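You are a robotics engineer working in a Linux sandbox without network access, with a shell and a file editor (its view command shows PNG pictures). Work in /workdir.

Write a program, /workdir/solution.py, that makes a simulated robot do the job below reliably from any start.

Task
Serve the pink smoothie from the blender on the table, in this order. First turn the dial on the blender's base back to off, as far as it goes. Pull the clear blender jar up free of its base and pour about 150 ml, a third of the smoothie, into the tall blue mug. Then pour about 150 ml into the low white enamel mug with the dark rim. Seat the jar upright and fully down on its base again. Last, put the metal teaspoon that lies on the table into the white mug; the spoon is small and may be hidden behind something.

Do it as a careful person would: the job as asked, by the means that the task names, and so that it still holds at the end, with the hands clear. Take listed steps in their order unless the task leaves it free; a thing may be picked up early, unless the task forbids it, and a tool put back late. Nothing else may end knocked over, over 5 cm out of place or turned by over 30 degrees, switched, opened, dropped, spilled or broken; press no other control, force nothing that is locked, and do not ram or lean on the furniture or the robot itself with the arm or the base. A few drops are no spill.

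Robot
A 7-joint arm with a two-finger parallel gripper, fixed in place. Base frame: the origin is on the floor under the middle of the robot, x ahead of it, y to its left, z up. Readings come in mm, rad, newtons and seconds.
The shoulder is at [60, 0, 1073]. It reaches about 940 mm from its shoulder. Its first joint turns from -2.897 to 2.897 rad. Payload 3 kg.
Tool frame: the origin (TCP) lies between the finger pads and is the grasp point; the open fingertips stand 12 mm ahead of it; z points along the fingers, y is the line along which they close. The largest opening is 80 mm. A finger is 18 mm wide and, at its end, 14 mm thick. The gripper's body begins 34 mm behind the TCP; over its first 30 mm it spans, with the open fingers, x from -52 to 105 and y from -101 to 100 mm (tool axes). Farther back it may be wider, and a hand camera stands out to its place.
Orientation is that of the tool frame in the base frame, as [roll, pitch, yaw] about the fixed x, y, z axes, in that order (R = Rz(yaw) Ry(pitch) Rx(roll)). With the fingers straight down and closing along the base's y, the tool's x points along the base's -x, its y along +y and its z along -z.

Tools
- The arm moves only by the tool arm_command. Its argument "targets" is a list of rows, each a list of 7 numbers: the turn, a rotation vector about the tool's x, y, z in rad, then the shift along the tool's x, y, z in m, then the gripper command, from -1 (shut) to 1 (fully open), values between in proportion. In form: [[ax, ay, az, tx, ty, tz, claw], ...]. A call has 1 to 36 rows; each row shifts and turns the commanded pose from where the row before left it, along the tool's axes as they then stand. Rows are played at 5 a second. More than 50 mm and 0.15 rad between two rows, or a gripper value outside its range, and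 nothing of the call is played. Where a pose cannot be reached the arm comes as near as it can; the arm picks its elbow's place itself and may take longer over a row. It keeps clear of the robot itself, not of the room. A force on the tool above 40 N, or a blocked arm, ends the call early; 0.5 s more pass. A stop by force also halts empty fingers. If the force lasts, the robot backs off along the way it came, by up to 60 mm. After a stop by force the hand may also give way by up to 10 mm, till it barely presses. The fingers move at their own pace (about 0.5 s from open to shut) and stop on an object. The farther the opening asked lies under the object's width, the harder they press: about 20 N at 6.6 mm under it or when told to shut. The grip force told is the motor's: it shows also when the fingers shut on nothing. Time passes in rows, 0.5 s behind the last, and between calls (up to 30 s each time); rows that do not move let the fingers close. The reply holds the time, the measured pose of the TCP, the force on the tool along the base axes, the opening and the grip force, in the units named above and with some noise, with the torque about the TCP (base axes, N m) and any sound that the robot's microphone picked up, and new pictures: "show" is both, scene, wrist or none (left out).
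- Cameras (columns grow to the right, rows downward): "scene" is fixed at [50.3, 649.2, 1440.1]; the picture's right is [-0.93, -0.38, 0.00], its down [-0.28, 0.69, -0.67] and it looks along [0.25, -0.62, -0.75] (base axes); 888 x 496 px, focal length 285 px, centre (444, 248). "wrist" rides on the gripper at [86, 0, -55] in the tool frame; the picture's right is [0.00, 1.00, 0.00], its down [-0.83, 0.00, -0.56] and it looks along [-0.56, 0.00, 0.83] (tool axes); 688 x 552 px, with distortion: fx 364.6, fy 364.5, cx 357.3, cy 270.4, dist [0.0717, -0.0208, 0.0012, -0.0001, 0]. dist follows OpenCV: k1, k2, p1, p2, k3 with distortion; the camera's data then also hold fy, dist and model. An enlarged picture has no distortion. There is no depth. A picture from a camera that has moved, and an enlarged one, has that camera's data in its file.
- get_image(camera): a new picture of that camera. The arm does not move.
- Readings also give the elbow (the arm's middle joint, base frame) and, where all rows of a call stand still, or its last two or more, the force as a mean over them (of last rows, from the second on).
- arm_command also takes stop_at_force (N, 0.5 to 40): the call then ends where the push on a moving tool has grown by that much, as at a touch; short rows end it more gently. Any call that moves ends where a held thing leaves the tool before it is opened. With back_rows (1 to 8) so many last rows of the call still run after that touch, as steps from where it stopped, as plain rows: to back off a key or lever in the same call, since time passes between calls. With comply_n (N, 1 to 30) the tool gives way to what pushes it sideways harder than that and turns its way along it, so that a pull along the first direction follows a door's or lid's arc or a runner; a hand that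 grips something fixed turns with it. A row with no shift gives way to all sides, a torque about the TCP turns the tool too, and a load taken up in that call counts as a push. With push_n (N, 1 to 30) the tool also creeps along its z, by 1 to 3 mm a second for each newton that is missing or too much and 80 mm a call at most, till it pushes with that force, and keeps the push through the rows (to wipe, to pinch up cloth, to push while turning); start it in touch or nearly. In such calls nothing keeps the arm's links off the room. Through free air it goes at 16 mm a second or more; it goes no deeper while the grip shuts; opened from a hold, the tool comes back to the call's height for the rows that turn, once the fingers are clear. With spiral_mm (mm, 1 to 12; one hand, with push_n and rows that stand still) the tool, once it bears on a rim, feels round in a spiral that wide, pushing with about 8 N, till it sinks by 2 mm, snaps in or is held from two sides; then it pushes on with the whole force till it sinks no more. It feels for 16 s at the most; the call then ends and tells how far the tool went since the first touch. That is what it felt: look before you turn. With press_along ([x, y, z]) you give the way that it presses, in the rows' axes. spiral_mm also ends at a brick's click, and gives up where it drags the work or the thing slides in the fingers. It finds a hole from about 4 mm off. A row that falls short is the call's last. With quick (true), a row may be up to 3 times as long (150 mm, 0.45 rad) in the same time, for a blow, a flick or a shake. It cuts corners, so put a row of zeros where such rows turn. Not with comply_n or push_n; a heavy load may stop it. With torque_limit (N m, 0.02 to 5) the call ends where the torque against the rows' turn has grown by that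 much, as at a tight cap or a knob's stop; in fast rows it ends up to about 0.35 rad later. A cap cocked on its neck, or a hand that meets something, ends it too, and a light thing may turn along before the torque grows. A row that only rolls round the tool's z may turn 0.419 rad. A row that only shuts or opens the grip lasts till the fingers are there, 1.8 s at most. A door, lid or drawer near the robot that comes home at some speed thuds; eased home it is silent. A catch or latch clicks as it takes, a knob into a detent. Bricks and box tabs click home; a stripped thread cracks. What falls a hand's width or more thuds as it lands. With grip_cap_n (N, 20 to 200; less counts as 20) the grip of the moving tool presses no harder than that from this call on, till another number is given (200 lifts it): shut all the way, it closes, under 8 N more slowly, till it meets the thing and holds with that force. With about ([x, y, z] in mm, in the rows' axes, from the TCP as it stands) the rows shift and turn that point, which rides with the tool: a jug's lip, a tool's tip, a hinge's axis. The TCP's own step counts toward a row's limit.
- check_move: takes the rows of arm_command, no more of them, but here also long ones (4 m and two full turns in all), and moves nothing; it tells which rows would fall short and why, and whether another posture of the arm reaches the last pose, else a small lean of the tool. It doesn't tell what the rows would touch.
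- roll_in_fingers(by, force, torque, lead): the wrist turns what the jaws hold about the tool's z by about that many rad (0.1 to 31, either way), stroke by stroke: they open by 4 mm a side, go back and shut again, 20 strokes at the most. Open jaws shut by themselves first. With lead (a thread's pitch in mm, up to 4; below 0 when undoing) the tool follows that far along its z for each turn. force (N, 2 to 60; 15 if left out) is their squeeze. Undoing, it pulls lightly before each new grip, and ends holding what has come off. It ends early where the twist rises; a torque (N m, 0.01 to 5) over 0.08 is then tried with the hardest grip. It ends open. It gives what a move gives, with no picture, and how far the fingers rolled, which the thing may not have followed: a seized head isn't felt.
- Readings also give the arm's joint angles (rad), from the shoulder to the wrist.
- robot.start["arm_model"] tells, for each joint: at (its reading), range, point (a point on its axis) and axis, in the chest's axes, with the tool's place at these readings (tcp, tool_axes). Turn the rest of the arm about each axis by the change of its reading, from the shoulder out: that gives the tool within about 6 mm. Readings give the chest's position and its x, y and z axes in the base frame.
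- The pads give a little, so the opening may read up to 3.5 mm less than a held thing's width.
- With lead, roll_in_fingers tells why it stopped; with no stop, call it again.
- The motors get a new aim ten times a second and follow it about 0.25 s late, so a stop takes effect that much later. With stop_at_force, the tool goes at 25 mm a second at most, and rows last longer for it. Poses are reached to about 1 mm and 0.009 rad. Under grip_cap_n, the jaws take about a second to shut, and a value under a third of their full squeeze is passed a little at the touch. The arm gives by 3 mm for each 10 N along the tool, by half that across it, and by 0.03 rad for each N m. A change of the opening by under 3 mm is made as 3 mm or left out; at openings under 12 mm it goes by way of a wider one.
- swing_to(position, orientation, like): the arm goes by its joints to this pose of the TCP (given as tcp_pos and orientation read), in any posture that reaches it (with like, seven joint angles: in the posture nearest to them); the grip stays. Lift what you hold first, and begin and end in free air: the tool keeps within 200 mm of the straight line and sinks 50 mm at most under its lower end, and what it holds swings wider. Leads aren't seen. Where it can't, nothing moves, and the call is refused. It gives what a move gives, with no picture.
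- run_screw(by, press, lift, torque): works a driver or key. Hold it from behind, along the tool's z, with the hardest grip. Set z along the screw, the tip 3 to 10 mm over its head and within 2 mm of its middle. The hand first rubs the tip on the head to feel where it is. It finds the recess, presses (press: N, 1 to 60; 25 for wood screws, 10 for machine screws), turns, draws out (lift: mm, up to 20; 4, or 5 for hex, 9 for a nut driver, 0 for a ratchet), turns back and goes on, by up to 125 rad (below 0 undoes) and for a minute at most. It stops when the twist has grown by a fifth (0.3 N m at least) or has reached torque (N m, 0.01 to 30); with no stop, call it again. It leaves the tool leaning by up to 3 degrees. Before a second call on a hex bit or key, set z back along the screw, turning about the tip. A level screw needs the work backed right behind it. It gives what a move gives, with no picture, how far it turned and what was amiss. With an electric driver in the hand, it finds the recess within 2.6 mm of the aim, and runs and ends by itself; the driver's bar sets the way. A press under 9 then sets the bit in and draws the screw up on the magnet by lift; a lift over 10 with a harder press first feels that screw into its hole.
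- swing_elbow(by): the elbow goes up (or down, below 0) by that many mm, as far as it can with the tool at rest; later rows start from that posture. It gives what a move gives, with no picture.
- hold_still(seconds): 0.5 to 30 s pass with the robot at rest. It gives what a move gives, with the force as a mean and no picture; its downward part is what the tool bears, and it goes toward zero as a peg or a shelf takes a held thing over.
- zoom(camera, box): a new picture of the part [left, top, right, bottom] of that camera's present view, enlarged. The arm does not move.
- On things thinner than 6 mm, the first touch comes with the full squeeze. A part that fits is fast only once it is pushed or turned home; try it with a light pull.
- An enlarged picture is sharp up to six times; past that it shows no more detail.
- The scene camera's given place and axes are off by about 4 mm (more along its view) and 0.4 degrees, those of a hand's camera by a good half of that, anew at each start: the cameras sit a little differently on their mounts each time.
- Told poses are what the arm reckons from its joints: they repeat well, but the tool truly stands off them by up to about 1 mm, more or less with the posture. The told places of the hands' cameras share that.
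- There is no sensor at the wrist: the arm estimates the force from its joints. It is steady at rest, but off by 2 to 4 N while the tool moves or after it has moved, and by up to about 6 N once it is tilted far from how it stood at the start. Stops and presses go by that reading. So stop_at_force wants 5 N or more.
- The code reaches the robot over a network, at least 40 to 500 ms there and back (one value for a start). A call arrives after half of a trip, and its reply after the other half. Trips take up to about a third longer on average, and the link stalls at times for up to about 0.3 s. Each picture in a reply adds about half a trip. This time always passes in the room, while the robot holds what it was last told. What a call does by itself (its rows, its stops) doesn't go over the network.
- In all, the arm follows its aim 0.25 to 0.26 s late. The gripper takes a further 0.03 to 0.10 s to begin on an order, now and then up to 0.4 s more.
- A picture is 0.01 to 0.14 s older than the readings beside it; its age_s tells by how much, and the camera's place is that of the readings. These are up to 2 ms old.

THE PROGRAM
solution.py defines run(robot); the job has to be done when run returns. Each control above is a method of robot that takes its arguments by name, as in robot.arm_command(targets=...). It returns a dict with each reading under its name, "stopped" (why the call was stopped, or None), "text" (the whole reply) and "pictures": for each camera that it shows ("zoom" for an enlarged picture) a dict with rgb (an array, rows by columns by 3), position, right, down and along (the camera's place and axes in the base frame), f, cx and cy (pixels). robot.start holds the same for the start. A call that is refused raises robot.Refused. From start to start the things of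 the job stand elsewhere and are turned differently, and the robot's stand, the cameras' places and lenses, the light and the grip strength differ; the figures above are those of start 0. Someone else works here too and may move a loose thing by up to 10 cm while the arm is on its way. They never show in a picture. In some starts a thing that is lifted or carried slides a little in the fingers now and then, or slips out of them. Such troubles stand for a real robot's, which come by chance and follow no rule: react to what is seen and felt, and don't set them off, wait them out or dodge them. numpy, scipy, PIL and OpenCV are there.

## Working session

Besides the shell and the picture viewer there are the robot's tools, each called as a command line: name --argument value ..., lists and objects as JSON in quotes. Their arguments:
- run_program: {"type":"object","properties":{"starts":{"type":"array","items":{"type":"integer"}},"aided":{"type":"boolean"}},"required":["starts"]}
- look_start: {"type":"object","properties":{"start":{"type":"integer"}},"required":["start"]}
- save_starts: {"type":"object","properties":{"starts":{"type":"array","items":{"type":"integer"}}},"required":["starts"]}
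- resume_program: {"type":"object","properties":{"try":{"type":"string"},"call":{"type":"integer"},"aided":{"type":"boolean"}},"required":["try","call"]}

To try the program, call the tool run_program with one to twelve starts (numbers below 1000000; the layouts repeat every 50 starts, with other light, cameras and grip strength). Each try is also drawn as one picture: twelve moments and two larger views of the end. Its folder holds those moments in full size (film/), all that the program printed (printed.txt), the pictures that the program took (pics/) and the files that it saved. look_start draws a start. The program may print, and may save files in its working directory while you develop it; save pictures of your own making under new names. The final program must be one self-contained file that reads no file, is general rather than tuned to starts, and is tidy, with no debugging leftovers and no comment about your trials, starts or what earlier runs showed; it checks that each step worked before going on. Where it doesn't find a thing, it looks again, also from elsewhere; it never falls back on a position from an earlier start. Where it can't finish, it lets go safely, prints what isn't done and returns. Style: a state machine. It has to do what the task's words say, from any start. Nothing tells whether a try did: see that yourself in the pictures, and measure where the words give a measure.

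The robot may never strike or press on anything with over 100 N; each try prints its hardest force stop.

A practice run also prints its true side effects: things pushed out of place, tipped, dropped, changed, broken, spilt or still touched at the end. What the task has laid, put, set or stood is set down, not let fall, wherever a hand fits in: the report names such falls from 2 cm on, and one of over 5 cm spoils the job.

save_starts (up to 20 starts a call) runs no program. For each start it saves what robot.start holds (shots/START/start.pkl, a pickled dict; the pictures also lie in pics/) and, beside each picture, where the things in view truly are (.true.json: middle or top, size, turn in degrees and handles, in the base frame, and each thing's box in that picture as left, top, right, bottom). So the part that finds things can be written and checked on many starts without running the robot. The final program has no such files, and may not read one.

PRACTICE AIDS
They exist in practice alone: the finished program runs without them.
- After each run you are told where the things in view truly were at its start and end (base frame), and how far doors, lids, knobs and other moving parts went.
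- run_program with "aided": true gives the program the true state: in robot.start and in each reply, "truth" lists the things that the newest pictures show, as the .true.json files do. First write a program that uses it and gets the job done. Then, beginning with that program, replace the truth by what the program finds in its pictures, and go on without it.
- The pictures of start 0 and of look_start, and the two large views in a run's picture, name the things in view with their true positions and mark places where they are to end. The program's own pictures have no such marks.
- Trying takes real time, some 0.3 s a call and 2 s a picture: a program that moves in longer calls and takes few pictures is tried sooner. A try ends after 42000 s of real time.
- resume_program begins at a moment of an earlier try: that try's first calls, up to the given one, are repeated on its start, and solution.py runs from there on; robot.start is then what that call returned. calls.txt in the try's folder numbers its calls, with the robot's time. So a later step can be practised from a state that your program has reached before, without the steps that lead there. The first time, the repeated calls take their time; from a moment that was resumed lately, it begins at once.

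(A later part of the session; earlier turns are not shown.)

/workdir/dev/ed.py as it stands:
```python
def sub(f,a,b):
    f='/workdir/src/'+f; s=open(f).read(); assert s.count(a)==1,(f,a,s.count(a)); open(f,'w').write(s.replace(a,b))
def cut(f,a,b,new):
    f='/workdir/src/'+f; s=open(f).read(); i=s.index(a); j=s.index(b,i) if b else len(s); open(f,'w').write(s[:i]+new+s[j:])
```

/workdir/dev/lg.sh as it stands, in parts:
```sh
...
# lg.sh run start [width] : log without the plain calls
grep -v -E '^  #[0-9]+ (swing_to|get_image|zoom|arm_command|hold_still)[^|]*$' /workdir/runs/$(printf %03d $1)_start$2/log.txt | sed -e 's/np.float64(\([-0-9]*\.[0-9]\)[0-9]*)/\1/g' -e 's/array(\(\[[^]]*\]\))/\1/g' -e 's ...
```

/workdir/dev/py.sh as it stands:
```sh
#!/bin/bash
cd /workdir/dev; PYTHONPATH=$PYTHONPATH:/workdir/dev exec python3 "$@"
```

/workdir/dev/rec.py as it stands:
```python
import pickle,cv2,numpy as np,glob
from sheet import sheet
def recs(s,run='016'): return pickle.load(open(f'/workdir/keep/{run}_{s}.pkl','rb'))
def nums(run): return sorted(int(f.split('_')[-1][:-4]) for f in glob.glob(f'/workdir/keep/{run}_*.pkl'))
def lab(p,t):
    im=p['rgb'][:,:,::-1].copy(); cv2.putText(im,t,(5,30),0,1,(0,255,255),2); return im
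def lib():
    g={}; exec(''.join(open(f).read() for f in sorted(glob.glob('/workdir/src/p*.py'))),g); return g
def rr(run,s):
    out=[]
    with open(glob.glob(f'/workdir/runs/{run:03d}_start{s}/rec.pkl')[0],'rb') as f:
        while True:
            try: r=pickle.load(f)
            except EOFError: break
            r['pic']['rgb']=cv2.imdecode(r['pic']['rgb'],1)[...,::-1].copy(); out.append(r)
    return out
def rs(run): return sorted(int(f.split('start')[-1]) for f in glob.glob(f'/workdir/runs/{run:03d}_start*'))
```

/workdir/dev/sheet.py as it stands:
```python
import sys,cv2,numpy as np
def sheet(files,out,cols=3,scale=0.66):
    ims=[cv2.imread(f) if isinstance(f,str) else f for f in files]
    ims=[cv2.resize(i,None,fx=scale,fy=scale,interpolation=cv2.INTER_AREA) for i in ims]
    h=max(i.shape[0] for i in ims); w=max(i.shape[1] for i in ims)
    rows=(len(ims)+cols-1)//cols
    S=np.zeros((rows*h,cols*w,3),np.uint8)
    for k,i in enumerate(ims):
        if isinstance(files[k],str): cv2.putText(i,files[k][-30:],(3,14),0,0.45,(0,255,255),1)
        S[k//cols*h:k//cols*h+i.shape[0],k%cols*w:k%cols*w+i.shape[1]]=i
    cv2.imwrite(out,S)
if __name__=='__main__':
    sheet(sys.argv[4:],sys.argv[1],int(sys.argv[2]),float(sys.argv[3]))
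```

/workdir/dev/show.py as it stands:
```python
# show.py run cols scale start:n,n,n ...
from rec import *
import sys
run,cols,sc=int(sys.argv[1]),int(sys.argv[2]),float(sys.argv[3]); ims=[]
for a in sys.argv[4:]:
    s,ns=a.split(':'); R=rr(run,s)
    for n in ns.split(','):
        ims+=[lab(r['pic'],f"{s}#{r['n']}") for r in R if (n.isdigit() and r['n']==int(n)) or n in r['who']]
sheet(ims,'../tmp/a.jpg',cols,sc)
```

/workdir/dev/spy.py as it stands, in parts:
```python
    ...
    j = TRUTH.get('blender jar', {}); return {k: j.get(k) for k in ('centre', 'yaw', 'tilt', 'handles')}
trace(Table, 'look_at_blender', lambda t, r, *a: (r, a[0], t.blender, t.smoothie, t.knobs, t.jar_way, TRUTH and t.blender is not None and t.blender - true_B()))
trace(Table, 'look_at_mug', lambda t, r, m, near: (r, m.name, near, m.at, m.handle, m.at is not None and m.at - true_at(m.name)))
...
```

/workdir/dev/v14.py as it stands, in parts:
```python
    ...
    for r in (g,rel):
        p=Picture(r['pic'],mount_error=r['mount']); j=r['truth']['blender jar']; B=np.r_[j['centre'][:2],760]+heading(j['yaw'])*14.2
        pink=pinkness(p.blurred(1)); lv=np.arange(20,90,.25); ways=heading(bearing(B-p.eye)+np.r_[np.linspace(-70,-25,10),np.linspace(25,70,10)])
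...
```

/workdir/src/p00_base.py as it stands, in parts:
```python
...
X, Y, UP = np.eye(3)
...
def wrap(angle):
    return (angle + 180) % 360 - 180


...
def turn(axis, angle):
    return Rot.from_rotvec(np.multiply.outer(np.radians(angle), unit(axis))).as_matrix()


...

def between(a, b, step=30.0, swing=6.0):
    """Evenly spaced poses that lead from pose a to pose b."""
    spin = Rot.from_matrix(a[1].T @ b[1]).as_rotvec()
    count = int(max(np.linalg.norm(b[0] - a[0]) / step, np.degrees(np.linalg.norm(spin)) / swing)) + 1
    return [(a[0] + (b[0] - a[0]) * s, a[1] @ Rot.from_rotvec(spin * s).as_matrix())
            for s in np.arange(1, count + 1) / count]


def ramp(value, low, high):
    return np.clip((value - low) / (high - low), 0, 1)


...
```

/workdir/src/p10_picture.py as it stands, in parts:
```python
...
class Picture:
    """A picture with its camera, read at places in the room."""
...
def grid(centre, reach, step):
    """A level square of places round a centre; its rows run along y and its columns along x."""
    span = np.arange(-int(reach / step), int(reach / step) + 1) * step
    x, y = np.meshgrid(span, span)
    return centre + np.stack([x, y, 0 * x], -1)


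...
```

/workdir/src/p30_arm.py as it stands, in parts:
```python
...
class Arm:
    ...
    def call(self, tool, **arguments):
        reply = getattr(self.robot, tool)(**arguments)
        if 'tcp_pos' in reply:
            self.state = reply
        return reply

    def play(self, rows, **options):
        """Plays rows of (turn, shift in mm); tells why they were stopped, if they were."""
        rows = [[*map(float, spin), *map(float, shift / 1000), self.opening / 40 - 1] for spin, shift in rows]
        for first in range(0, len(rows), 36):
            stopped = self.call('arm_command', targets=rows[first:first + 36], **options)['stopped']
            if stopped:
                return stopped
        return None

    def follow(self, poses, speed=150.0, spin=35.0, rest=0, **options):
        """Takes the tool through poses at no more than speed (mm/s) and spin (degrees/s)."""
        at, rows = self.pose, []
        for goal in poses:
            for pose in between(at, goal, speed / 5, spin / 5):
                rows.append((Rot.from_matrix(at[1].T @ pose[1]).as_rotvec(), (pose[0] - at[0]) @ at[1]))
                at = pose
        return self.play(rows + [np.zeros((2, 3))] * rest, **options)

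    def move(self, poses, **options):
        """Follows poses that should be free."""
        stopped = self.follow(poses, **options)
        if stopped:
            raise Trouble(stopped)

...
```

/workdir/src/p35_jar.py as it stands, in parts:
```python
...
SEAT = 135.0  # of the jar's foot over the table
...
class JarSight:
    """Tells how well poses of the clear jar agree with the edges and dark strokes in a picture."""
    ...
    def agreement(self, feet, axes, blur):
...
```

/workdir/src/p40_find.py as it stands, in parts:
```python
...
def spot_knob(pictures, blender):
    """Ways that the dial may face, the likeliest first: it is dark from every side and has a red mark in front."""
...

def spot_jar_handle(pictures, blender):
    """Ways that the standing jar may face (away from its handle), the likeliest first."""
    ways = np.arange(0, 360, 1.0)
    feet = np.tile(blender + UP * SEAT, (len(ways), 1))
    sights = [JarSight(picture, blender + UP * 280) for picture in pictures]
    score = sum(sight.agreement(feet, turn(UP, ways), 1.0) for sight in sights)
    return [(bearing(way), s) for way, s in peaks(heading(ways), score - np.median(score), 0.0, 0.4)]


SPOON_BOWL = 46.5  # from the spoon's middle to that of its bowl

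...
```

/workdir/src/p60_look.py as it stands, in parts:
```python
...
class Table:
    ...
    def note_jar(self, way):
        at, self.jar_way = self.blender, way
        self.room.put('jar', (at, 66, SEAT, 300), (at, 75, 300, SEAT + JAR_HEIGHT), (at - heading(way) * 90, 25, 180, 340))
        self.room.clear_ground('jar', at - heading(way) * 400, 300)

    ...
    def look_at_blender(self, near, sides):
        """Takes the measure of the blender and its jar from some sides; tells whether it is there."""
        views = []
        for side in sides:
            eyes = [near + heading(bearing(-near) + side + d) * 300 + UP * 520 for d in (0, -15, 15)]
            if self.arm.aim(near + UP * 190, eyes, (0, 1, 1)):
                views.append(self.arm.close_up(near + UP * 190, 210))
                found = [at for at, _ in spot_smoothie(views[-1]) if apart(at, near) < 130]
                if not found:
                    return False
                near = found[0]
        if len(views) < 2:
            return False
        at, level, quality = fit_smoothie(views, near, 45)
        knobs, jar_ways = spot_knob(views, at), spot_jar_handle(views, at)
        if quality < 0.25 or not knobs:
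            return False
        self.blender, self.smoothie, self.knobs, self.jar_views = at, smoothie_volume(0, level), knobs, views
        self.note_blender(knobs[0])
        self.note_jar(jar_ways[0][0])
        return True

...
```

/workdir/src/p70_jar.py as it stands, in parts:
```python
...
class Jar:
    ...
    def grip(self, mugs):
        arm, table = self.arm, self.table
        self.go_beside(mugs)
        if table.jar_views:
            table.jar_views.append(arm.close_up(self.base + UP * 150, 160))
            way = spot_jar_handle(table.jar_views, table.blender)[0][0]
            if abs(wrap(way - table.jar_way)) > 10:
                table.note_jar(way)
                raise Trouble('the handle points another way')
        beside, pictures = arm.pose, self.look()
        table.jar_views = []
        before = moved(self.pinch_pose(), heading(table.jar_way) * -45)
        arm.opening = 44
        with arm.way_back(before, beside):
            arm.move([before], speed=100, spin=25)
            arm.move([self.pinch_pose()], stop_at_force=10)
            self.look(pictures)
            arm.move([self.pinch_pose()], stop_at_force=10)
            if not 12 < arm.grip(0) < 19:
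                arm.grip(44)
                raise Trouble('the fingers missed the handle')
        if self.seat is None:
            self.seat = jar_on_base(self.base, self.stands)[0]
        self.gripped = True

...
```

```bash
cd /workdir; dev/py.sh show.py 22 4 0.6 15:4,6,76,86,96,97,100,117; grep -c "out of reach" runs/022_start*/log.txt runs/020_start*/log.txt; grep -h "out of reach" runs/022_start*/log.txt | cut -c1-110; sed -n '118,126p' runs/022_start9/calls.txt | cut -c1-300
```

```text
runs/022_start0/log.txt:0
runs/022_start13/log.txt:0
runs/022_start15/log.txt:1
runs/022_start16/log.txt:0
runs/022_start20/log.txt:0
runs/022_start23/log.txt:0
runs/022_start25/log.txt:0
runs/022_start27/log.txt:1
runs/022_start28/log.txt:1
runs/022_start32/log.txt:1
runs/022_start34/log.txt:0
runs/022_start9/log.txt:1
runs/020_start1/log.txt:0
runs/020_start11/log.txt:0
runs/020_start12/log.txt:0
runs/020_start13/log.txt:0
runs/020_start19/log.txt:0
runs/020_start2/log.txt:0
runs/020_start200/log.txt:0
runs/020_start22/log.txt:2
runs/020_start3/log.txt:0
runs/020_start4/log.txt:0
runs/020_start5/log.txt:0
runs/020_start7/log.txt:0
  #118 arm_command t177.5 real462 cpu0.3 rows2 p[ 399.1  489.1 1022.1] F[2.5 1.2 0.4] w43.9 | out of reach, ap
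  #63 arm_command t104.1 real279 cpu0.3 rows2 p[ 393.2  491.3 1021.5] F[-2.   3.4  0.6] w43.9 | out of reach, 
  #108 arm_command t173.0 real462 cpu0.3 rows2 p[ 396.3  490.5 1019.4] F[-2.9 -0.3 -1.3] w43.9 | out of reach,
  #100 arm_command t165.0 real454 cpu0.3 rows2 p[ 393.6  491.8 1020.2] F[-0.6  0.5 -0.8] w44.0 | out of reach,
  #122 arm_command t187.2 real538 cpu0.3 rows2 p[ 393.3  490.9 1020.8] F[ 6.4 -0.9 -1.8] w43.9 | out of reach,
118 179.3 s arm_command
119 180.8 s arm_command
120 183.8 s arm_command
121 184.0 s zoom
122 187.2 s arm_command
123 187.3 s zoom
124 189.6 s arm_command
125 189.7 s zoom
126 218.0 s swing_to
```

View /workdir/tmp/a.jpg

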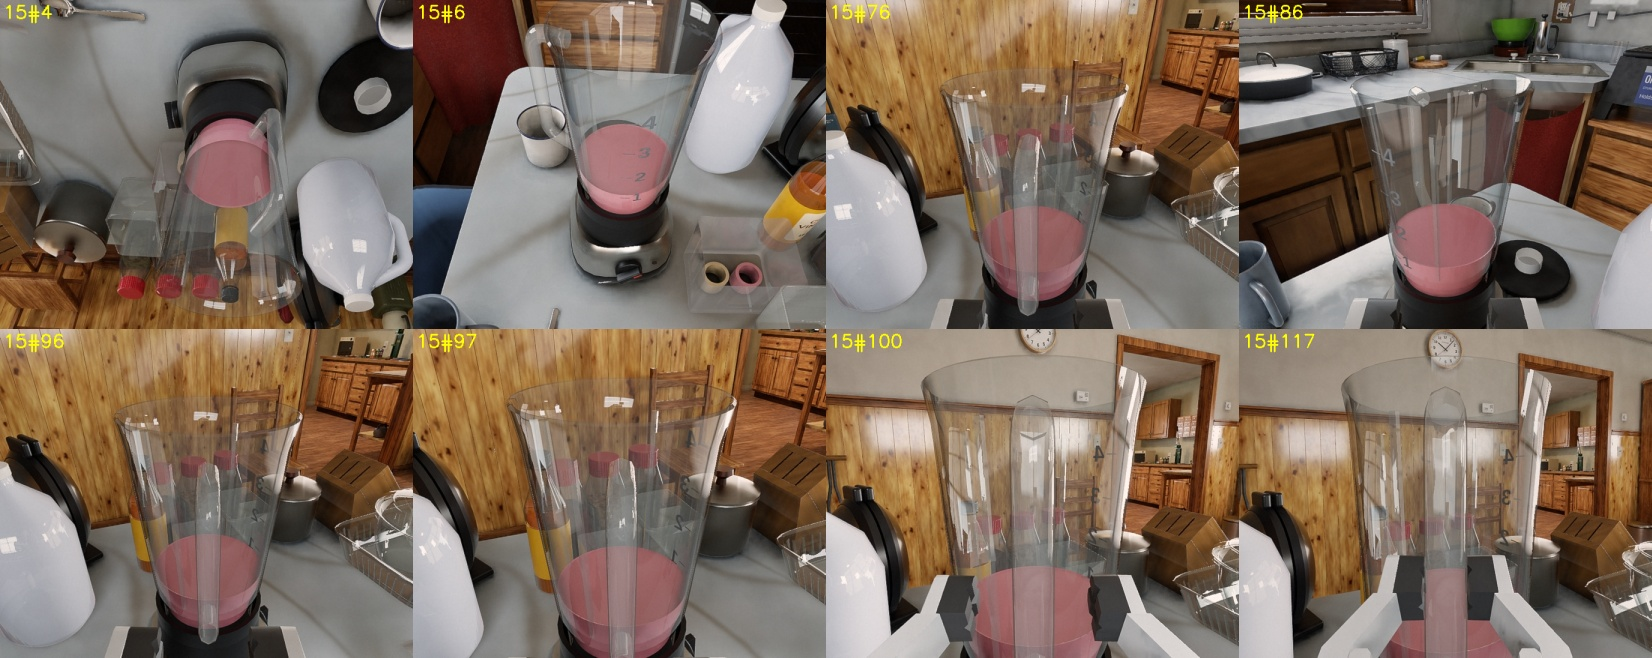

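```bash
cd /workdir; cat dev/v14.py; cat > dev/v16.py <<'E'
from rec import *
globals().update(lib())
np.set_printoptions(suppress=True,precision=1,linewidth=200)
import sys,time
def old(pics,B):
    ways=np.arange(0,360,1.0); feet=np.tile(B+UP*SEAT,(len(ways),1))
    return ways,sum(JarSight(p,B+UP*280).agreement(feet,turn(UP,ways),1.0) for p in pics)
def new(pics,B,blur=1.0):
    ways=np.arange(0,360,1.5); feet=grid(B+UP*SEAT,6,2).reshape(-1,3); F=np.repeat(feet,len(ways),0); A=np.tile(turn(UP,ways),(len(feet),1,1))
    return ways,sum(JarSight(p,B+UP*280).agreement(F,A,blur).reshape(len(feet),-1).max(0) for p in pics)
def marg(ways,sc,true):
    d=np.abs(wrap(ways-true)); return sc[d<6].max()-sc[d>10].max()
for run in map(int,sys.argv[1:]):
  for s in rs(run):
    R=rr(run,s); V=[r for r in R if r['who'][1]=='look_at_blender']; G=[r for r in R if r['who'][1]=='grip'][:1]
    if not G: continue
    B=G[0]['blender']; true=G[0]['truth']['blender jar']['yaw']-30
    P=[Picture(r['pic'],mount_error=r['mount']) for r in V+G]; t=time.time()
    print(run,s,*['%.2f'%marg(*f(p,B),true) for f in (old,new) for p in (P[:-1],P[-1:],P)],'%.1fs'%(time.time()-t),flush=True)
E
(dev/py.sh v16.py 20 > tmp/p5a.txt 2>&1 &); dev/py.sh v16.py 22; sleep 3; cat tmp/p5a.txt
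```

```text
from rec import *
globals().update(lib())
ims=[]
for s in rs(20):
    R=rr(20,s); rel=[r for r in R if r['state']=='release_jar'][-1]; g=[r for r in R if r['state']=='grip_jar' and 'look' in r['who']][0]
    out=[]
    for r in (g,rel):
        p=Picture(r['pic'],mount_error=r['mount']); j=r['truth']['blender jar']; B=np.r_[j['centre'][:2],760]+heading(j['yaw'])*14.2
        pink=pinkness(p.blurred(1)); lv=np.arange(20,90,.25); ways=heading(bearing(B-p.eye)+np.r_[np.linspace(-70,-25,10),np.linspace(25,70,10)])
        f=lambda d:p.sample(B+UP*(135+lv[:,None,None]+d)+ways*bore(lv)[:,None,None],pink).mean(1)
        l=lv[(f(-.7)-f(.7)).argmax()]; out+=[l,smoothie_volume(0,l)]
        if s in (1,12): ims.append(lab(r['pic'],str(s)))
    print(s,np.round(out,1),round(out[1]-out[3]))
sheet(ims,'../tmp/a.jpg',4,.6)
22 0 0.26 -0.12 0.26 0.22 -0.05 0.28 2.5s
22 9 0.15 -0.10 0.18 0.17 -0.02 0.23 2.4s
22 13 0.10 0.01 0.17 0.21 -0.08 0.16 2.4s
22 15 0.11 -0.14 -0.01 0.22 -0.06 0.28 2.3s
22 16 0.06 -0.01 0.05 0.14 -0.07 0.16 2.4s
22 20 0.11 -0.12 0.13 0.14 -0.02 0.18 2.5s
22 23 0.26 -0.04 0.38 0.22 -0.04 0.31 2.4s
22 25 0.33 0.01 0.24 0.23 -0.03 0.25 2.4s
22 27 0.29 -0.02 0.48 0.10 -0.18 0.20 2.4s
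22 28 0.31 -0.11 0.35 0.25 -0.05 0.36 2.5s
22 32 0.18 -0.04 0.31 0.25 -0.04 0.35 2.5s
22 34 0.10 -0.12 0.26 0.18 -0.08 0.26 2.4s
20 1 0.17 -0.11 0.18 0.22 -0.03 0.31 2.6s
20 2 0.12 -0.03 0.13 0.12 -0.03 0.07 2.4s
20 3 0.13 -0.03 0.22 0.14 -0.03 0.11 2.3s
20 4 0.15 -0.02 0.15 0.10 -0.05 0.14 2.4s
20 5 0.29 0.01 0.38 0.16 -0.11 0.14 2.4s
20 7 0.24 -0.05 0.30 0.20 -0.06 0.24 2.4s
20 11 0.11 0.00 0.17 0.19 -0.02 0.23 2.3s
20 12 0.15 0.01 0.18 0.20 -0.11 0.18 2.3s
20 13 0.17 -0.02 0.23 0.26 -0.05 0.25 2.3s
20 19 0.02 -0.03 0.18 0.08 -0.06 0.21 2.4s
20 22 0.20 -0.06 0.25 0.19 -0.01 0.21 2.3s
20 200 0.26 -0.05 0.26 0.25 -0.11 0.35 2.3s
```

```bash
cd /workdir; for s in 200 1 2 3 4 5 7 11 12 13 19 22; do echo $s $(grep -h "> look_at_blender" runs/020_start$s/log.txt | sed -e 's/np.float64(\([-0-9]*\.[0-9]\)[0-9]*)/\1/g' -e 's/array(\(\[[^]]*\]\))/\1/g' | awk -F'760. ]|760.]' '{print $3}' | cut -c1-80) $(grep -h -i "reckon" runs/020_start$s/log.txt); done; dev/py.sh v14.py
```

```text
200 , 457.3, [-80.0, -28.0, -51.9], -22.0, [-1.6, -2.1, 0. ]) blue: reckoned 143, measured 179.25853853956 white: reckoned 154, measured 151.71300702899487
1 , 459.1, [-80.0, -40.0], -22.0, [ 0.4, -1.6, 0. ]) blue: reckoned 147, measured 180.18255162481543 white: reckoned 151, measured 146.9346446028848
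2 , 452.4, [-78.0, -51.9, -28.0], -21.0, [ 1.3, -0.7, 0. ]) blue: reckoned 156, measured 187.57465630685917 white: reckoned 154, measured 158.88055066816
3 , 460.1, [-80.0, -37.9, -14.0], -21.0, [0. , 1.3, 0. ]) blue: reckoned 145, measured 182.95459088058186 white: reckoned 145, measured 150.51841642246737
4 , 454.1, [-80.0, -37.9, -14.0], -21.0, [ 2.3, -0.8, 0. ]) blue: reckoned 146, measured 172.79044694277172 white: reckoned 148, measured 145.7400539963573
5 , 454.0, [-86.0, -37.9, -14.0], -21.0, [-0.6, 2.8, 0. ]) blue: reckoned 150, measured 189.42268247737007 white: reckoned 160, measured 164.8535037007976
7 , 459.9, [-170.0, -127.9], -112.0, [-1. , -1.6, 0. ]) blue: reckoned 164, measured 199.58682641518018 white: reckoned 149, measured 149.32382581593984
11 , 450.2, [-170.0, -117.9, -142.0], -112.0, [ 1.4, -3.1, 0. ]) blue: reckoned 150, measured 186.65064322160367 white: reckoned 150, measured 154.10218824204992
12 , 451.4, [-174.0, -126.0, -149.9], -111.0, [4.6, 0.4, 0. ]) blue: reckoned 146, measured 194.96676098890285 white: reckoned 171, measured 157.68596006163247
13 , 451.5, [-170.0, -122.0, -146.0], -112.0, [ 0.4, -1.4, 0. ]) blue: reckoned 139, measured 181.1065647100709 white: reckoned 143, measured 139.76710096371968
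19 , 468.4, [-80.0, -44.0, -19.9], -22.0, [ 1.8, -0.9, 0. ]) blue: reckoned 160, measured 182.95459088058186 white: reckoned 151, measured 148.12923520941231
22 , 454.1, [-78.0, -51.9, -28.0], -22.0, [-1.3, 0.8, 0. ]) blue: reckoned 146, measured 181.1065647100709 white: reckoned 151, measured 172.0210473399627
1 [ 67.2 459.4  35.5 146.5] 313
2 [ 66.8 454.2  32.2 117.8] 336
3 [ 68.8 475.2  37.  159.9] 315
4 [ 66.2 449.   35.8 148.7] 300
5 [ 65.2 438.5  30.5 102.7] 336
7 [ 67.2 459.4  32.8 122.2] 337
11 [ 67.  456.8  32.5 120. ] 337
12 [ 64.8 433.3  29.5  94.1] 339
13 [ 66.2 449.   34.2 135.4] 314
19 [ 67.5 462.1  34.8 139.8] 322
22 [ 66.8 454.2  30.2 100.5] 354
200 [ 67.8 464.7  35.2 144.3] 320
```

```bash
cd /workdir; dev/py.sh - <<'E'
from ed import *
cut('p40_find.py','def spot_jar_handle','SPOON_BOWL =','''def spot_jar_handle(pictures, blender):
    """The way that the standing jar faces, which is away from its handle."""
    ways, feet = np.arange(0, 360, 1.5), grid(blender + UP * SEAT, 6, 2).reshape(-1, 3)
    poses = np.repeat(feet, len(ways), 0), turn(UP, np.tile(ways, len(feet)))
    scores = [JarSight(picture, blender + UP * 280).agreement(*poses, 1.0) for picture in pictures]
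    return ways[np.reshape(scores, (len(pictures), len(feet), -1)).max(1).sum(0).argmax()]


''')
sub('p60_look.py',"knobs, jar_ways = spot_knob(views, at), spot_jar_handle(views, at)","knobs = spot_knob(views, at)")
sub('p60_look.py',"self.note_jar(jar_ways[0][0])","self.note_jar(spot_jar_handle(views, at))")
sub('p70_jar.py',"table.blender)[0][0]","table.blender)")
E
cat > solution.py <<'E'
import numpy as np
def run(robot):
    s=robot.start; print(s['joint angles'], s['elbow'], s['orientation']); print(s['arm_model']['range'])
    r=robot.arm_command(targets=[[0,0,0,0,0,0,0.1]]*2); print(r['text'][:700])
    for row in ([0,0.1,0,0,0,0,0.1],[0,-0.1,0,0,0,0,0.1],[0,0,0,0,0,-0.03,0.1]):
        print(robot.check_move(targets=[row])['text'][:400])
E
head -5 runs/022_start15/calls.txt; sed -n '115,119p' runs/022_start15/calls.txt
```

```text
1 0.3 s get_image
2 0.4 s get_image
3 3.7 s swing_to
4 3.8 s zoom
5 7.0 s swing_to
115 171.5 s arm_command
116 174.4 s arm_command
117 174.5 s zoom
118 177.5 s arm_command
119 177.6 s zoom
```

resume_program --try "022_start15" --call 116

```text
start 15: the program ran to its end; ended at 177 s after 4 calls; force stops 0; side effects: none; picture: runs/023_start15/film.png
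truly, at the start (base frame, mm): blender dial middle [502.0, 363.0, 821.0], turned to 60.0 degrees (shut 0.0, open 60.0); blender jar middle [476.0, 448.0, 1006.0], turned 8.0 degrees; tall mug middle [285.0, 261.0, 823.0], turned 5.0 degrees; enamel mug middle [346.0, 662.0, 800.0], turned 90.0 degrees; coffee spoon middle [384.0, 256.0, 767.0], turned -98.0 degrees; casserole lid middle [535.0, -35.0, 919.0], turned 0.0 degrees
truly, at the end (base frame, mm): blender dial middle [502.0, 363.0, 821.0], turned to 0.0 degrees (shut 0.0, open 60.0); blender jar middle [478.0, 448.0, 1006.0], turned 7.0 degrees; tall mug middle [286.0, 264.0, 823.0], turned 12.0 degrees; enamel mug middle [346.0, 662.0, 800.0], turned 90.0 degrees; coffee spoon middle [384.0, 256.0, 767.0], turned -98.0 degrees; cordless blender middle [490.0, 450.0, 838.0], turned 8.0 degrees; blender lid middle [485.0, 660.0, 777.0], turned 0.0 degrees; white cap middle [685.0, 665.0, 1029.0], turned 20.0 degrees; napkin ring middle [639.0, 375.0, 777.0], turned 0.0 degrees; clear bag middle [665.0, 375.0, 808.0]; gallon jug middle [680.0, 677.0, 891.0], turned 20.0 degrees; lid middle [765.0, 465.0, 988.0], turned 50.0 degrees; napkin ring middle [691.0, 375.0, 777.0], turned 0.0 degrees; vinegar bottle middle [765.0, 465.0, 876.0], turned 50.0 degrees
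truly, parts that move: blender dial turns from 0 (shut) to 60 (open) degrees: 60 at the start, -0 to 60 on the way, 0 at the end
[1.299, 0.698, 0.054, 1.888, -1.751, 2.128, -0.646] [127.1, 257.9, 1262.0] [-0.009, -1.047, 2.746]
[[-2.86234, 2.86234], [-1.72788, 1.72788], [-2.86234, 2.86234], [0.10472, 3.03687], [-2.86234, 2.86234], [-0.57596, 3.12414], [-3.64774, 2.07694]]
clock: 177.1
tcp_pos: [398.9, 489.2, 1022.4]
orientation: [0.0, -1.031, 2.737]
wrist_force: [2.7, 0.7, 0.3]
mean force: [2.63, 0.67, -0.25]
ft_torque: [0.0, -0.11, 0.13]
grip_width: 43.9
finger_force: 0.0
joint angles: [1.302, 0.705, 0.047, 1.888, -1.758, 2.136, -0.649]
elbow: [126.9, 258.9, 1260.0]
out of reach, approached as far as the arm can: row 1 (row 1: the arm can't take that pose from this posture; short by 0.0 mm and 0.052 rad)
joints allow a turn about the tool's z of: [2.618, -2.967]
chest position: [-0.2, 0.1, 1073.1]
chest axes: [[1.0, 0.0, 0.0], [0.0, 1.0, 0.0], [0.0, 0.0, 1.0]]
every row is in reach
every row is in reach
every row is in reach
```

```bash
cd /workdir; grep -n "def spot_jar_handle" -A8 src/p40_find.py; grep -n "spot_jar_handle" src/*.py; dev/py.sh - <<'E'
from ed import *
cut('p30_arm.py','    def play(','    def move(','''    def play(self, rows, **options):
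        """Plays rows of (turn, shift in mm); tells why they were stopped, if they were."""
        rows = [[*map(float, spin), *map(float, shift / 1000), self.opening / 40 - 1] for spin, shift in rows]
        return self.call('arm_command', targets=rows, **options)['stopped']

    def follow(self, poses, speed=150.0, spin=35.0, rest=0, **options):
        """Takes the tool through poses at no more than speed (mm/s) and spin (degrees/s); tells what stopped it."""
        steps = [self.pose]
        for goal in poses:
            steps += between(steps[-1], goal, speed / 5, spin / 5)
        steps += steps[-1:] * rest
        for first in range(0, len(steps) - 1, 36):
            leg = steps[first:first + 37]
            stopped = self.play([offset(a, b) for a, b in zip(leg, leg[1:])], **options)
            if stopped:
                return stopped
            if (np.linalg.norm(offset(self.pose, leg[-1]), axis=1) > (0.12, 15)).any():
                return 'the arm fell short'
        return None

''')
cut('p00_base.py','def between(','def ramp(','''def offset(a, b):
    """The turn (a rotation vector, in rad) and the shift from pose a to pose b, along the axes of a."""
    return Rot.from_matrix(a[1].T @ b[1]).as_rotvec(), (b[0] - a[0]) @ a[1]


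def between(a, b, step, swing):
    """Evenly spaced poses that lead from pose a to pose b."""
    spin, shift = offset(a, b)
    count = int(max(np.linalg.norm(shift) / step, np.degrees(np.linalg.norm(spin)) / swing)) + 1
    return [(a[0] + (b[0] - a[0]) * s, a[1] @ Rot.from_rotvec(spin * s).as_matrix())
            for s in np.arange(1, count + 1) / count]


''')
E
grep -n "between(" src/*.py; grep -n "\.play(" src/*.py
```

```text
207:def spot_jar_handle(pictures, blender):
208-    """The way that the standing jar faces, which is away from its handle."""
209-    ways, feet = np.arange(0, 360, 1.5), grid(blender + UP * SEAT, 6, 2).reshape(-1, 3)
210-    poses = np.repeat(feet, len(ways), 0), turn(UP, np.tile(ways, len(feet)))
211-    scores = [JarSight(picture, blender + UP * 280).agreement(*poses, 1.0) for picture in pictures]
212-    return ways[np.reshape(scores, (len(pictures), len(feet), -1)).max(1).sum(0).argmax()]
213-
214-
215-SPOON_BOWL = 46.5  # from the spoon's middle to that of its bowl
src/p40_find.py:207:def spot_jar_handle(pictures, blender):
src/p60_look.py:74:        self.note_jar(spot_jar_handle(views, at))
src/p70_jar.py:93:            way = spot_jar_handle(table.jar_views, table.blender)
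src/p00_base.py:70:def between(a, b, step, swing):
src/p30_arm.py:99:            steps += between(steps[-1], goal, speed / 5, spin / 5)
src/p30_arm.py:103:            stopped = self.play([offset(a, b) for a, b in zip(leg, leg[1:])], **options)
src/p30_arm.py:132:        self.play([np.zeros((2, 3))] * rows, **options)
```

```bash
cd /workdir; ls runs/015_start200; cut -c1-200 runs/015_start200/printed.txt | head -70; sed -n '/== LIFT_JAR/,/== CHECK_SERV/p' runs/020_start22/log.txt | grep -v -E "swing_to|zoom|get_image|spot_mug|pour_room|-100" | sed -e 's/array(\(\[[^]]*\]\))/\1/g' -e 's/,  */, /g' -e 's/\[  */[/g' | cut -c1-190 | head -80
```

```text
calls.txt
film.png
printed.txt
solution.py
timing.txt
  swing 2.1 qerr 0.215
  swing 4.3 qerr 0.03
== psi 0 z0 0
shut tilt 0.2 [ 2.800e+01  1.000e-01  0.000e+00  1.709e+02 -3.500e+00] o [-1. -0.  0.] e 0.7 F [-0.1, 1.0, 6.1] 15.8 43.2
lifted tilt 9.0 [ 37.   -1.7  -1.8 171.3  -3.2] o [  6.  -3. 108.] e 0.5 F [1.4, -1.1, -6.0] 16.0 43.2
36 tilt 42.3 [ 3.46e+01  1.00e-01  3.00e-01  1.71e+02 -2.40e+00] o [-98.  41. 127.] e 0.3 F [1.5, 0.2, -7.1] 16.0 43.5
46 tilt 52.2 [ 3.430e+01  1.000e-01  8.000e-01  1.716e+02 -3.100e+00] o [-128.   56.  136.] e 0.4 F [2.7, 1.7, -7.0] 16.0 43.3
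52 tilt 58.2 [ 3.410e+01 -1.000e-01  1.000e-01  1.717e+02 -2.700e+00] o [-146.   62.  145.] e 0.3 F [0.9, 1.2, -7.2] 16.0 43.2
back tilt 15.1 [ 43.3  -2.   -2.5 176.4   6.8] o [-6. -2. 93.] e 0.5 F [1.6, 1.6, -5.5] 15.8 43.1
seated tilt 2.1 [ 34.9  -1.6  -1.3 177.8   6.2] o [ 1. -3.  1.] e 0.3 F [-0.6, 2.4, 6.4] 15.8 42.8
== psi 0 z0 3
shut tilt 0.1 [ 2.790e+01 -2.000e-01  1.000e-01  1.696e+02  6.000e-01] o [ 1. -0. -0.] e 0.4 F [0.9, -0.2, 4.0] 16.0 43.0
STOP stopped in row 4: the held thing left the tool; the commanded pose is now the measured one
lifted tilt 0.0 [ 2.810e+01 -5.800e+00  1.000e-01  2.798e+02 -3.700e+01] o [-3.  1. -0.] e 0.4 F [1.0, 0.9, 4.6] 0.0 33.2
36 tilt 0.0 [-7.800e+00 -6.100e+00  3.000e-01  3.081e+02 -3.720e+01] o [-3.  1. -0.] e 0.4 F [2.5, 1.7, 2.5] 0.0 33.0
46 tilt 0.0 [-1.780e+01 -5.600e+00 -1.000e-01  3.074e+02 -3.720e+01] o [-3.  1. -0.] e 0.5 F [2.3, 0.7, 2.6] 0.0 33.1
52 tilt 0.0 [-2.380e+01 -5.700e+00  3.000e-01  3.068e+02 -3.680e+01] o [-3.  1. -0.] e 0.5 F [1.6, 1.3, 2.8] 0.0 32.9
back tilt 0.0 [ 2.790e+01 -5.700e+00 -1.000e-01  2.808e+02 -3.680e+01] o [-3.  1. -0.] e 0.4 F [-0.5, 0.7, 3.0] 0.0 32.8
seated tilt 0.0 [ 15.5 -11.4  -0.  280.8  -2.3] o [-3.  1. -0.] e 0.4 F [1.6, 0.2, 3.2] 0.0 33.0
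== psi 35 z0 3
shut tilt 0.1 [ 2.810e+01  3.480e+01 -1.000e-01  1.703e+02 -3.400e+00] o [-3.  0. -0.] e 0.4 F [-1.0, 2.8, 5.6] 16.0 43.9
lifted tilt 8.9 [ 37.6  33.5  -1.7 169.4  -0.6] o [  6.  -1. 109.] e 0.4 F [0.3, -0.3, -5.2] 16.2 43.0
36 tilt 43.0 [ 35.6  33.9  -0.7 169.3  -1.6] o [-103.   36.  128.] e 0.3 F [-0.3, 0.6, -5.8] 16.2 43.0
46 tilt 53.9 [ 34.5  34.5   0.2 169.2  -2.4] o [-137.   46.  138.] e 0.5 F [1.0, 1.1, -7.2] 16.2 42.5
52 tilt 53.8 [ 28.1  33.4  -1.6 169.8   1. ] o [-133.   55.  136.] e 0.4 F [1.8, 2.2, -7.9] 16.2 43.3
back tilt 9.2 [ 37.9  35.   -2.1 169.6   0.6] o [  5.  -7. 108.] e 0.7 F [-0.4, 0.4, -5.3] 16.2 43.1
seated tilt 2.1 [ 29.5  33.4  -0.4 169.    0.7] o [-4. -3.  2.] e 0.3 F [-1.3, -1.7, 7.9] 16.2 42.8
== LIFT_JAR 123.2
  #84 arm_command t127.1 real374 cpu0.0 rows16 p[434.7  471.8 1064.6] F[-4.1  2.4 -3.1] w15.9
  #85 arm_command t130.1 real382 cpu0.0 rows11 p[434.2  472.6 1130.7] F[-0.9  0.5 -8.7] w15.9
   > check_hold (np.True_, [125.6, 0.7, -1.4, -0.2, -0. , 0.1], [620.5, 394. , 202.7, -22.8, 19.4], {'centre': [509.0, 435.0, 1088.0], 'yaw': 10.0, 'tilt': 19, 'handles': [[437.0, 471.0, 113
== POUR 130.1
  #87 arm_command t134.2 real458 cpu0.8 rows12 p[351.5  356.7 1069.7] F[-1.9 -0.8 -8.4] w15.9
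   seen [(2, np.float64(0.58)), (97, np.float64(0.41)), (101, np.float64(0.36))]
   > check_hold (np.True_, [125.5, 2.2, -2.8, -0.3, -0.2, 0.1], [525.1, 315.8, 111.7, -13.2, 59.2], {'centre': [386.0, 343.0, 984.0], 'yaw': 37.0, 'tilt': 60, 'handles': [[356.0, 356.0, 1071
  #90 arm_command t136.8 real734 cpu0.7 rows3 p[363.8  303.4 1052. ] F[-0.3 -0.5 -8.2] w15.9
   seen [(1, np.float64(0.5)), (117, np.float64(0.42))]
   > check_hold (np.True_, [125.8, 2. , -2.3, -0.4, 0.1, 0.1], [520.9, 265.9, 99.5, -13.1, 67.3], {'centre': [386.0, 293.0, 961.0], 'yaw': 44.0, 'tilt': 67, 'handles': [[368.0, 303.0, 1052.0
   tilt 67.32 of 75.28 [125.8   2.   -2.3  -0.4   0.1   0.1]
  #93 arm_command t140.7 real1443 cpu0.7 rows9 p[380.8  300.2 1052.8] F[-0.9  0.3 -7.9] w15.9
   > check_hold (np.True_, [126. , 1.2, -1.4, 0.1, -0.5, 0. ], [522.8, 269.4, 108.5, -11.7, 73.9], {'centre': [393.0, 292.0, 960.0], 'yaw': 53.0, 'tilt': 74, 'handles': [[385.0, 299.0, 1052.
   tilt 73.94 of 75.28 [126.    1.2  -1.4   0.1  -0.5   0. ]
  #95 arm_command t143.4 real2073 cpu0.7 rows6 p[385.2  297.4 1054.9] F[-1.4 -1.8 -8.4] w15.9
   > check_hold (np.True_, [125.9, 1.1, -1.4, 0.4, -0.6, 0.2], [523.9, 266.3, 112.4, -12.4, 75.2], {'centre': [396.0, 289.0, 962.0], 'yaw': 54.0, 'tilt': 75, 'handles': [[389.0, 296.0, 1054.
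   tilt 75.18 of 75.28 [125.9   1.1  -1.4   0.4  -0.6   0.2]
  #97 hold_still t147.6 real2996 cpu0.8 rows0 p[385.1  297.4 1055. ] F[-1.6 -1.8 -8. ] w15.9
  #98 arm_command t149.1 real3300 cpu0.0 rows4 p[366.6  301.8 1064.7] F[-1.4  0.8 -7.3] w15.9
  #99 arm_command t152.7 real3847 cpu0.0 rows12 p[434.1  473.7 1130.5] F[-1.6  1.5 -7.5] w15.9
== POUR 152.7
  #100 arm_command t157.8 real4120 cpu0.2 rows21 p[77.5  476.6 1036.6] F[-1.   0.8 -6.1] w15.9
   seen [(2, np.float64(0.37))]
   > check_hold (np.False_, [126.9, 8.1, -2.8, -0.5, -0.5, -0.2], [218. , 561.3, 77.8, 30.8, 66.8], {'centre': [104.0, 485.0, 940.0], 'yaw': 88.0, 'tilt': 67, 'handles': [[83.0, 480.0, 1030.
POUR: the jar slid in the fingers
== SEAT_JAR 157.8
  #103 arm_command t163.7 real4419 cpu0.3 rows21 p[430.3  475.2 1130.2] F[-1.3  2.8 -6.6] w15.9
   > check_hold (np.False_, [125.9, 10.3, -2.9, -0.9, -0.3, -0.1], [625.6, 390.3, 188.9, -23. , 24.9], {'centre': [508.0, 436.0, 1076.0], 'yaw': 10.0, 'tilt': 25, 'handles': [[440.0, 472.0, 
  #105 arm_command t165.7 real4429 cpu0.3 rows4 p[425.2  477.6 1094.5] F[-1.5  1.9 -7.2] w15.9
  #106 arm_command t167.3 real4434 cpu0.0 rows1 p[425.   478.4 1072.5] F[0.2  2.9 -7.7] w15.9
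  #107 arm_command t170.8 real4447 cpu0.0 rows8 p[384.   494.2 1024.5] F[-0.7  0.1  8.5] w15.5
   > look ([-22.8, 0.1, -0.1, 3.8, -3. ], {'centre': [476.0, 450.0, 1006.0], 'yaw': 9.0, 'tilt': 0, 'handles': [[394.0, 490.0, 1022.0]]})
== RELEASE_JAR 170.8
  #109 arm_command t173.6 real4459 cpu0.3 rows2 p[384.   494.  1024.1] F[-0.4  2.2  0.4] w43.7 | out of reach, approached as far as the arm can: row 1 (row 1: the arm can't take that pose fr
  #111 arm_command t176.5 real4469 cpu0.0 rows10 p[295.4  531.8 1076. ] F[-0.9 -0.5 -0.2] w43.7
   > look ([-22.1, 0.1, -0. , 1. , -0.5], {'centre': [476.0, 450.0, 1006.0], 'yaw': 9.0, 'tilt': 0, 'handles': [[394.0, 490.0, 1022.0]]})
== GRIP_JAR 176.5
   > look_at_mug (True, 'white', [268.1, 536.9, 760. ], [267.3, 537. , 760. ], np.float64(-64.99999999999999), [-0.7, -1.3, 0. ])
   > look ([-21.8, -0. , -0. , 0.9, 0.4], {'centre': [476.0, 450.0, 1006.0], 'yaw': 9.0, 'tilt': 0, 'handles': [[394.0, 490.0, 1022.0]]})
  #118 arm_command t184.9 real4500 cpu0.3 rows5 p[349.5  507.5 1019.2] F[-1.6  1.8  1. ] w43.7
  #119 arm_command t187.4 real4506 cpu0.0 rows2 p[391.5  490.2 1018.1] F[-2.5  1.6  1.4] w43.7
   > look ([-22.2, -0. , -0. , 0.6, 0.1], {'centre': [476.0, 450.0, 1006.0], 'yaw': 9.0, 'tilt': 0, 'handles': [[394.0, 490.0, 1022.0]]})
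  #121 arm_command t189.0 real4513 cpu0.5 rows1 p[390.3  491.5 1019.4] F[-1.1  0.5  1.2] w43.7
  #122 arm_command t190.3 real4517 cpu0.0 rows2 p[390.4  491.5 1019.3] F[-1.   1.   1.2] w15.9
== LIFT_JAR 190.3
  #123 arm_command t194.2 real4530 cpu0.0 rows16 p[435.5  473.5 1065.3] F[-3.1  4.2 -1.4] w15.9
  #124 arm_command t197.0 real4541 cpu0.0 rows11 p[434.3  474.1 1130.3] F[-1.2  1.9 -8.2] w15.9
   > check_hold (np.True_, [125.3, 2.2, -1.2, -0.5, 0.1, 0. ], [623.6, 395.7, 197.9, -22.3, 21.8], {'centre': [509.0, 436.0, 1084.0], 'yaw': 10.0, 'tilt': 22, 'handles': [[439.0, 472.0, 1134
== POUR 197.0
  #126 arm_command t202.9 real4729 cpu0.8 rows21 p[70.8  492.3 1040. ] F[-0.7 -1.2 -5.8] w15.9
   seen [(2, np.float64(0.4)), (82, np.float64(0.12))]
   > check_hold (np.True_, [124.9, 3.1, -2.5, -0.1, -0.4, 0.1], [221.9, 571.1, 84.2, 27.1, 63.8], {'centre': [101.0, 501.0, 949.0], 'yaw': 82.0, 'tilt': 64, 'handles': [[76.0, 495.0, 1038.0]
  #129 arm_command t205.8 real5001 cpu0.7 rows4 p[117.4  459.1 1016.7] F[-0.6  0.8 -4.9] w15.9
   seen [(2, np.float64(0.53))]
   > check_hold (np.True_, [125.4, 2.6, -1.7, 0.8, 0.3, -0. ], [254. , 532.9, 67. , 28.9, 70.3], {'centre': [138.0, 464.0, 923.0], 'yaw': 89.0, 'tilt': 71, 'handles': [[123.0, 462.0, 1015.0]
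   tilt 70.28 of 79.50 [125.4   2.6  -1.7   0.8   0.3  -0. ]
  #132 arm_command t210.0 real5674 cpu0.7 rows10 p[138.1  466.5 1017.9] F[-1.6  0.1 -6.1] w15.9
   > check_hold (np.False_, [127.7, 6.7, -3.5, -0.7, 0.1, 0.1], [259.7, 530.2, 71.9, 29. , 76.9], {'centre': [150.0, 465.0, 918.0], 'yaw': 97.0, 'tilt': 77, 'handles': [[143.0, 469.0, 1010.0
POUR: the jar slid in the fingers
== SEAT_JAR 210.0
  #134 arm_command t212.2 real6099 cpu0.4 rows5 p[117.1  453.4 1030.5] F[-1.6  0.2 -7.1] w15.9
  #135 arm_command t217.1 real6318 cpu0.0 rows21 p[429.9  477.6 1135.3] F[-1.3  1.1 -8. ] w15.5
   > check_hold (np.False_, [124.7, 11.1, -2.1, 0.6, 0.7, 0. ], [628.7, 397.7, 186.2, -22.4, 30.4], {'centre': [506.0, 440.0, 1073.0], 'yaw': 13.0, 'tilt': 30, 'handles': [[442.0, 472.0, 113
  #137 arm_command t219.2 real6330 cpu0.4 rows4 p[422.5  473.  1094. ] F[-1.1  2.2 -8.5] w15.5
  #138 arm_command t220.7 real6335 cpu0.0 rows1 p[422.6  472.8 1071.3] F[-0.5  2.3 -6.8] w15.5
  #139 arm_command t224.2 real6347 cpu0.0 rows8 p[380.6  491.1 1024. ] F[-1.3  2.2 10.4] w15.5
   > look ([-21.7, -1. , -0.2, 2.7, -4.8], {'centre': [477.0, 447.0, 1007.0], 'yaw': 10.0, 'tilt': 1, 'handles': [[393.0, 486.0, 1021.0]]})
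== RELEASE_JAR 224.2
  #141 arm_command t227.2 real6358 cpu0.4 rows2 p[381.7  490.1 1024.9] F[-1.1  2.  -0.1] w43.7 | out of reach, approached as far as the arm can: row 1 (row 1: the arm can't take that pose fr
  #143 arm_command t230.1 real6367 cpu0.0 rows10 p[294.   528.9 1073.6] F[-1.2  0.5  0.3] w43.7
   > look ([-21.2, 0. , 0. , 1.9, -3.4], {'centre': [478.0, 446.0, 1006.0], 'yaw': 10.0, 'tilt': 0, 'handles': [[395.0, 485.0, 1022.0]]})
== GRIP_JAR 230.1
   > look_at_mug (True, 'white', [267.3, 537. , 760. ], [267.5, 536.7, 760. ], np.float64(-64.99999999999999), [-0.5, -1.7, 0. ])
   > look ([-20.9, 0. , 0.1, -0. , -1.6], {'centre': [478.0, 446.0, 1006.0], 'yaw': 10.0, 'tilt': 0, 'handles': [[395.0, 485.0, 1022.0]]})
  #150 arm_command t239.0 real6400 cpu0.3 rows5 p[346.6  503.3 1019.8] F[-1.1  1.2  1.9] w43.7
  #151 arm_command t241.5 real6407 cpu0.0 rows2 p[390.   485.6 1018.5] F[-1.7  1.5 -0.5] w43.7
   > look ([-21.1, -0. , 0. , 1.3, -3.2], {'centre': [478.0, 446.0, 1006.0], 'yaw': 10.0, 'tilt': 0, 'handles': [[395.0, 485.0, 1022.0]]})
  #153 arm_command t243.3 real6414 cpu0.7 rows1 p[390.3  486.3 1018.3] F[-0.5  1.4  0. ] w43.7
  #154 arm_command t245.2 real6420 cpu0.0 rows2 p[390.3  486.4 1018.3] F[-0.4  1.7  0. ] w15.9
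```

```bash
cd /workdir; for s in 200 1 2 3 4 5 7 11 12 13 19 22; do echo -n "$s: "; grep -h "> check_hold" runs/020_start$s/log.txt | python3 -c "
import sys,re
o=[]
for l in sys.stdin:
    a=re.findall(r'array\(\[([^\]]*)\]\)',l); h=[float(x) for x in a[0].split(',')]; t=[float(x) for x in a[1].split(',')][4]
    o.append('%.0f/%.0f@%.0f'%(h[0]-125,h[1],t))
print(' '.join(o))"; done; grep -h -i -E "grip|strength" runs/020_start22/printed.txt | head -3; ls runs/020_start22 runs/020_start22/pics | head -20; cat runs/020_start22/pics/$(ls runs/020_start22/pics | grep json | sed -n 30p) | head -c 600
```

```text
200: 1/-1@17 1/-1@60 1/-0@67 1/0@74 1/0@75 1/-0@64 1/-0@70 1/-1@78 1/-0@79 1/-1@19
1: 1/-0@19 0/2@60 1/1@66 1/1@74 1/0@75 1/1@63 1/1@70 1/0@78 1/0@79 1/-0@20
2: 1/0@19 1/0@60 0/2@67 1/1@73 0/2@76 1/1@64 1/0@71 1/0@78 0/0@80 1/-0@20
3: 1/-0@17 1/1@59 1/1@67 1/0@74 1/0@75 0/2@62 1/1@71 0/0@78 1/0@79 1/-0@19
4: 1/-0@18 0/1@60 0/1@67 0/0@74 0/0@75 0/2@63 0/1@70 -0/0@78 -0/0@79 1/-0@19
5: 0/1@21 1/1@60 0/2@67 0/2@74 0/2@75 0/2@63 0/1@71 0/2@78 0/1@79 0/1@80 0/1@20
7: 0/-0@18 1/0@59 0/0@67 0/0@74 0/0@76 0/0@63 0/-0@71 0/-0@78 0/0@80 0/-0@20
11: 1/-1@18 1/0@60 1/-0@67 0/1@74 0/1@75 0/0@63 1/-0@70 1/-0@78 1/-0@80 1/-0@20
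12: -0/3@25 0/4@60 0/4@67 1/4@74 1/4@75 -0/4@64 0/4@71 1/4@77 -0/4@80 -0/3@20 -0/3@24 0/4@25
13: 1/-0@17 1/1@60 1/1@67 2/0@74 2/0@75 1/0@63 1/-0@70 1/0@78 1/0@79 1/-0@20
19: 1/3@22 1/2@59 1/3@67 1/3@73 0/3@75 0/3@63 1/3@70 1/3@78 0/3@80 0/3@20
22: 1/1@19 0/2@59 1/2@67 1/1@74 1/1@75 2/8@67 1/10@25 0/2@22 -0/3@64 0/3@70 3/7@77 -0/11@30 0/2@23 1/2@64 1/3@70 -0/3@78 1/3@80 -0/2@20 -2/6@27 -1/5@24 -2/5@27 -2/5@27
runs/020_start22:
calls.txt
film
film.png
log.txt
pics
printed.txt
rec.pkl
solution.py

runs/020_start22/pics:
000_scene.json
000_scene.png
000_wrist.json
000_wrist.png
001_scene.json
001_scene.png
002_wrist.json
002_wrist.png
004_zoom.json
{"position": [266.8, 535.3, 1119.1], "right": [0.7076, -0.7066, -0.0], "down": [-0.689, -0.69, 0.2218], "along": [-0.1567, -0.157, -0.9751], "f": 364.6, "cx": 357.3, "cy": 270.4, "fy": 364.5, "dist": [0.0717, -0.0208, 0.0012, -0.0001, 0], "model": "radial", "age_s": 0.043}
```

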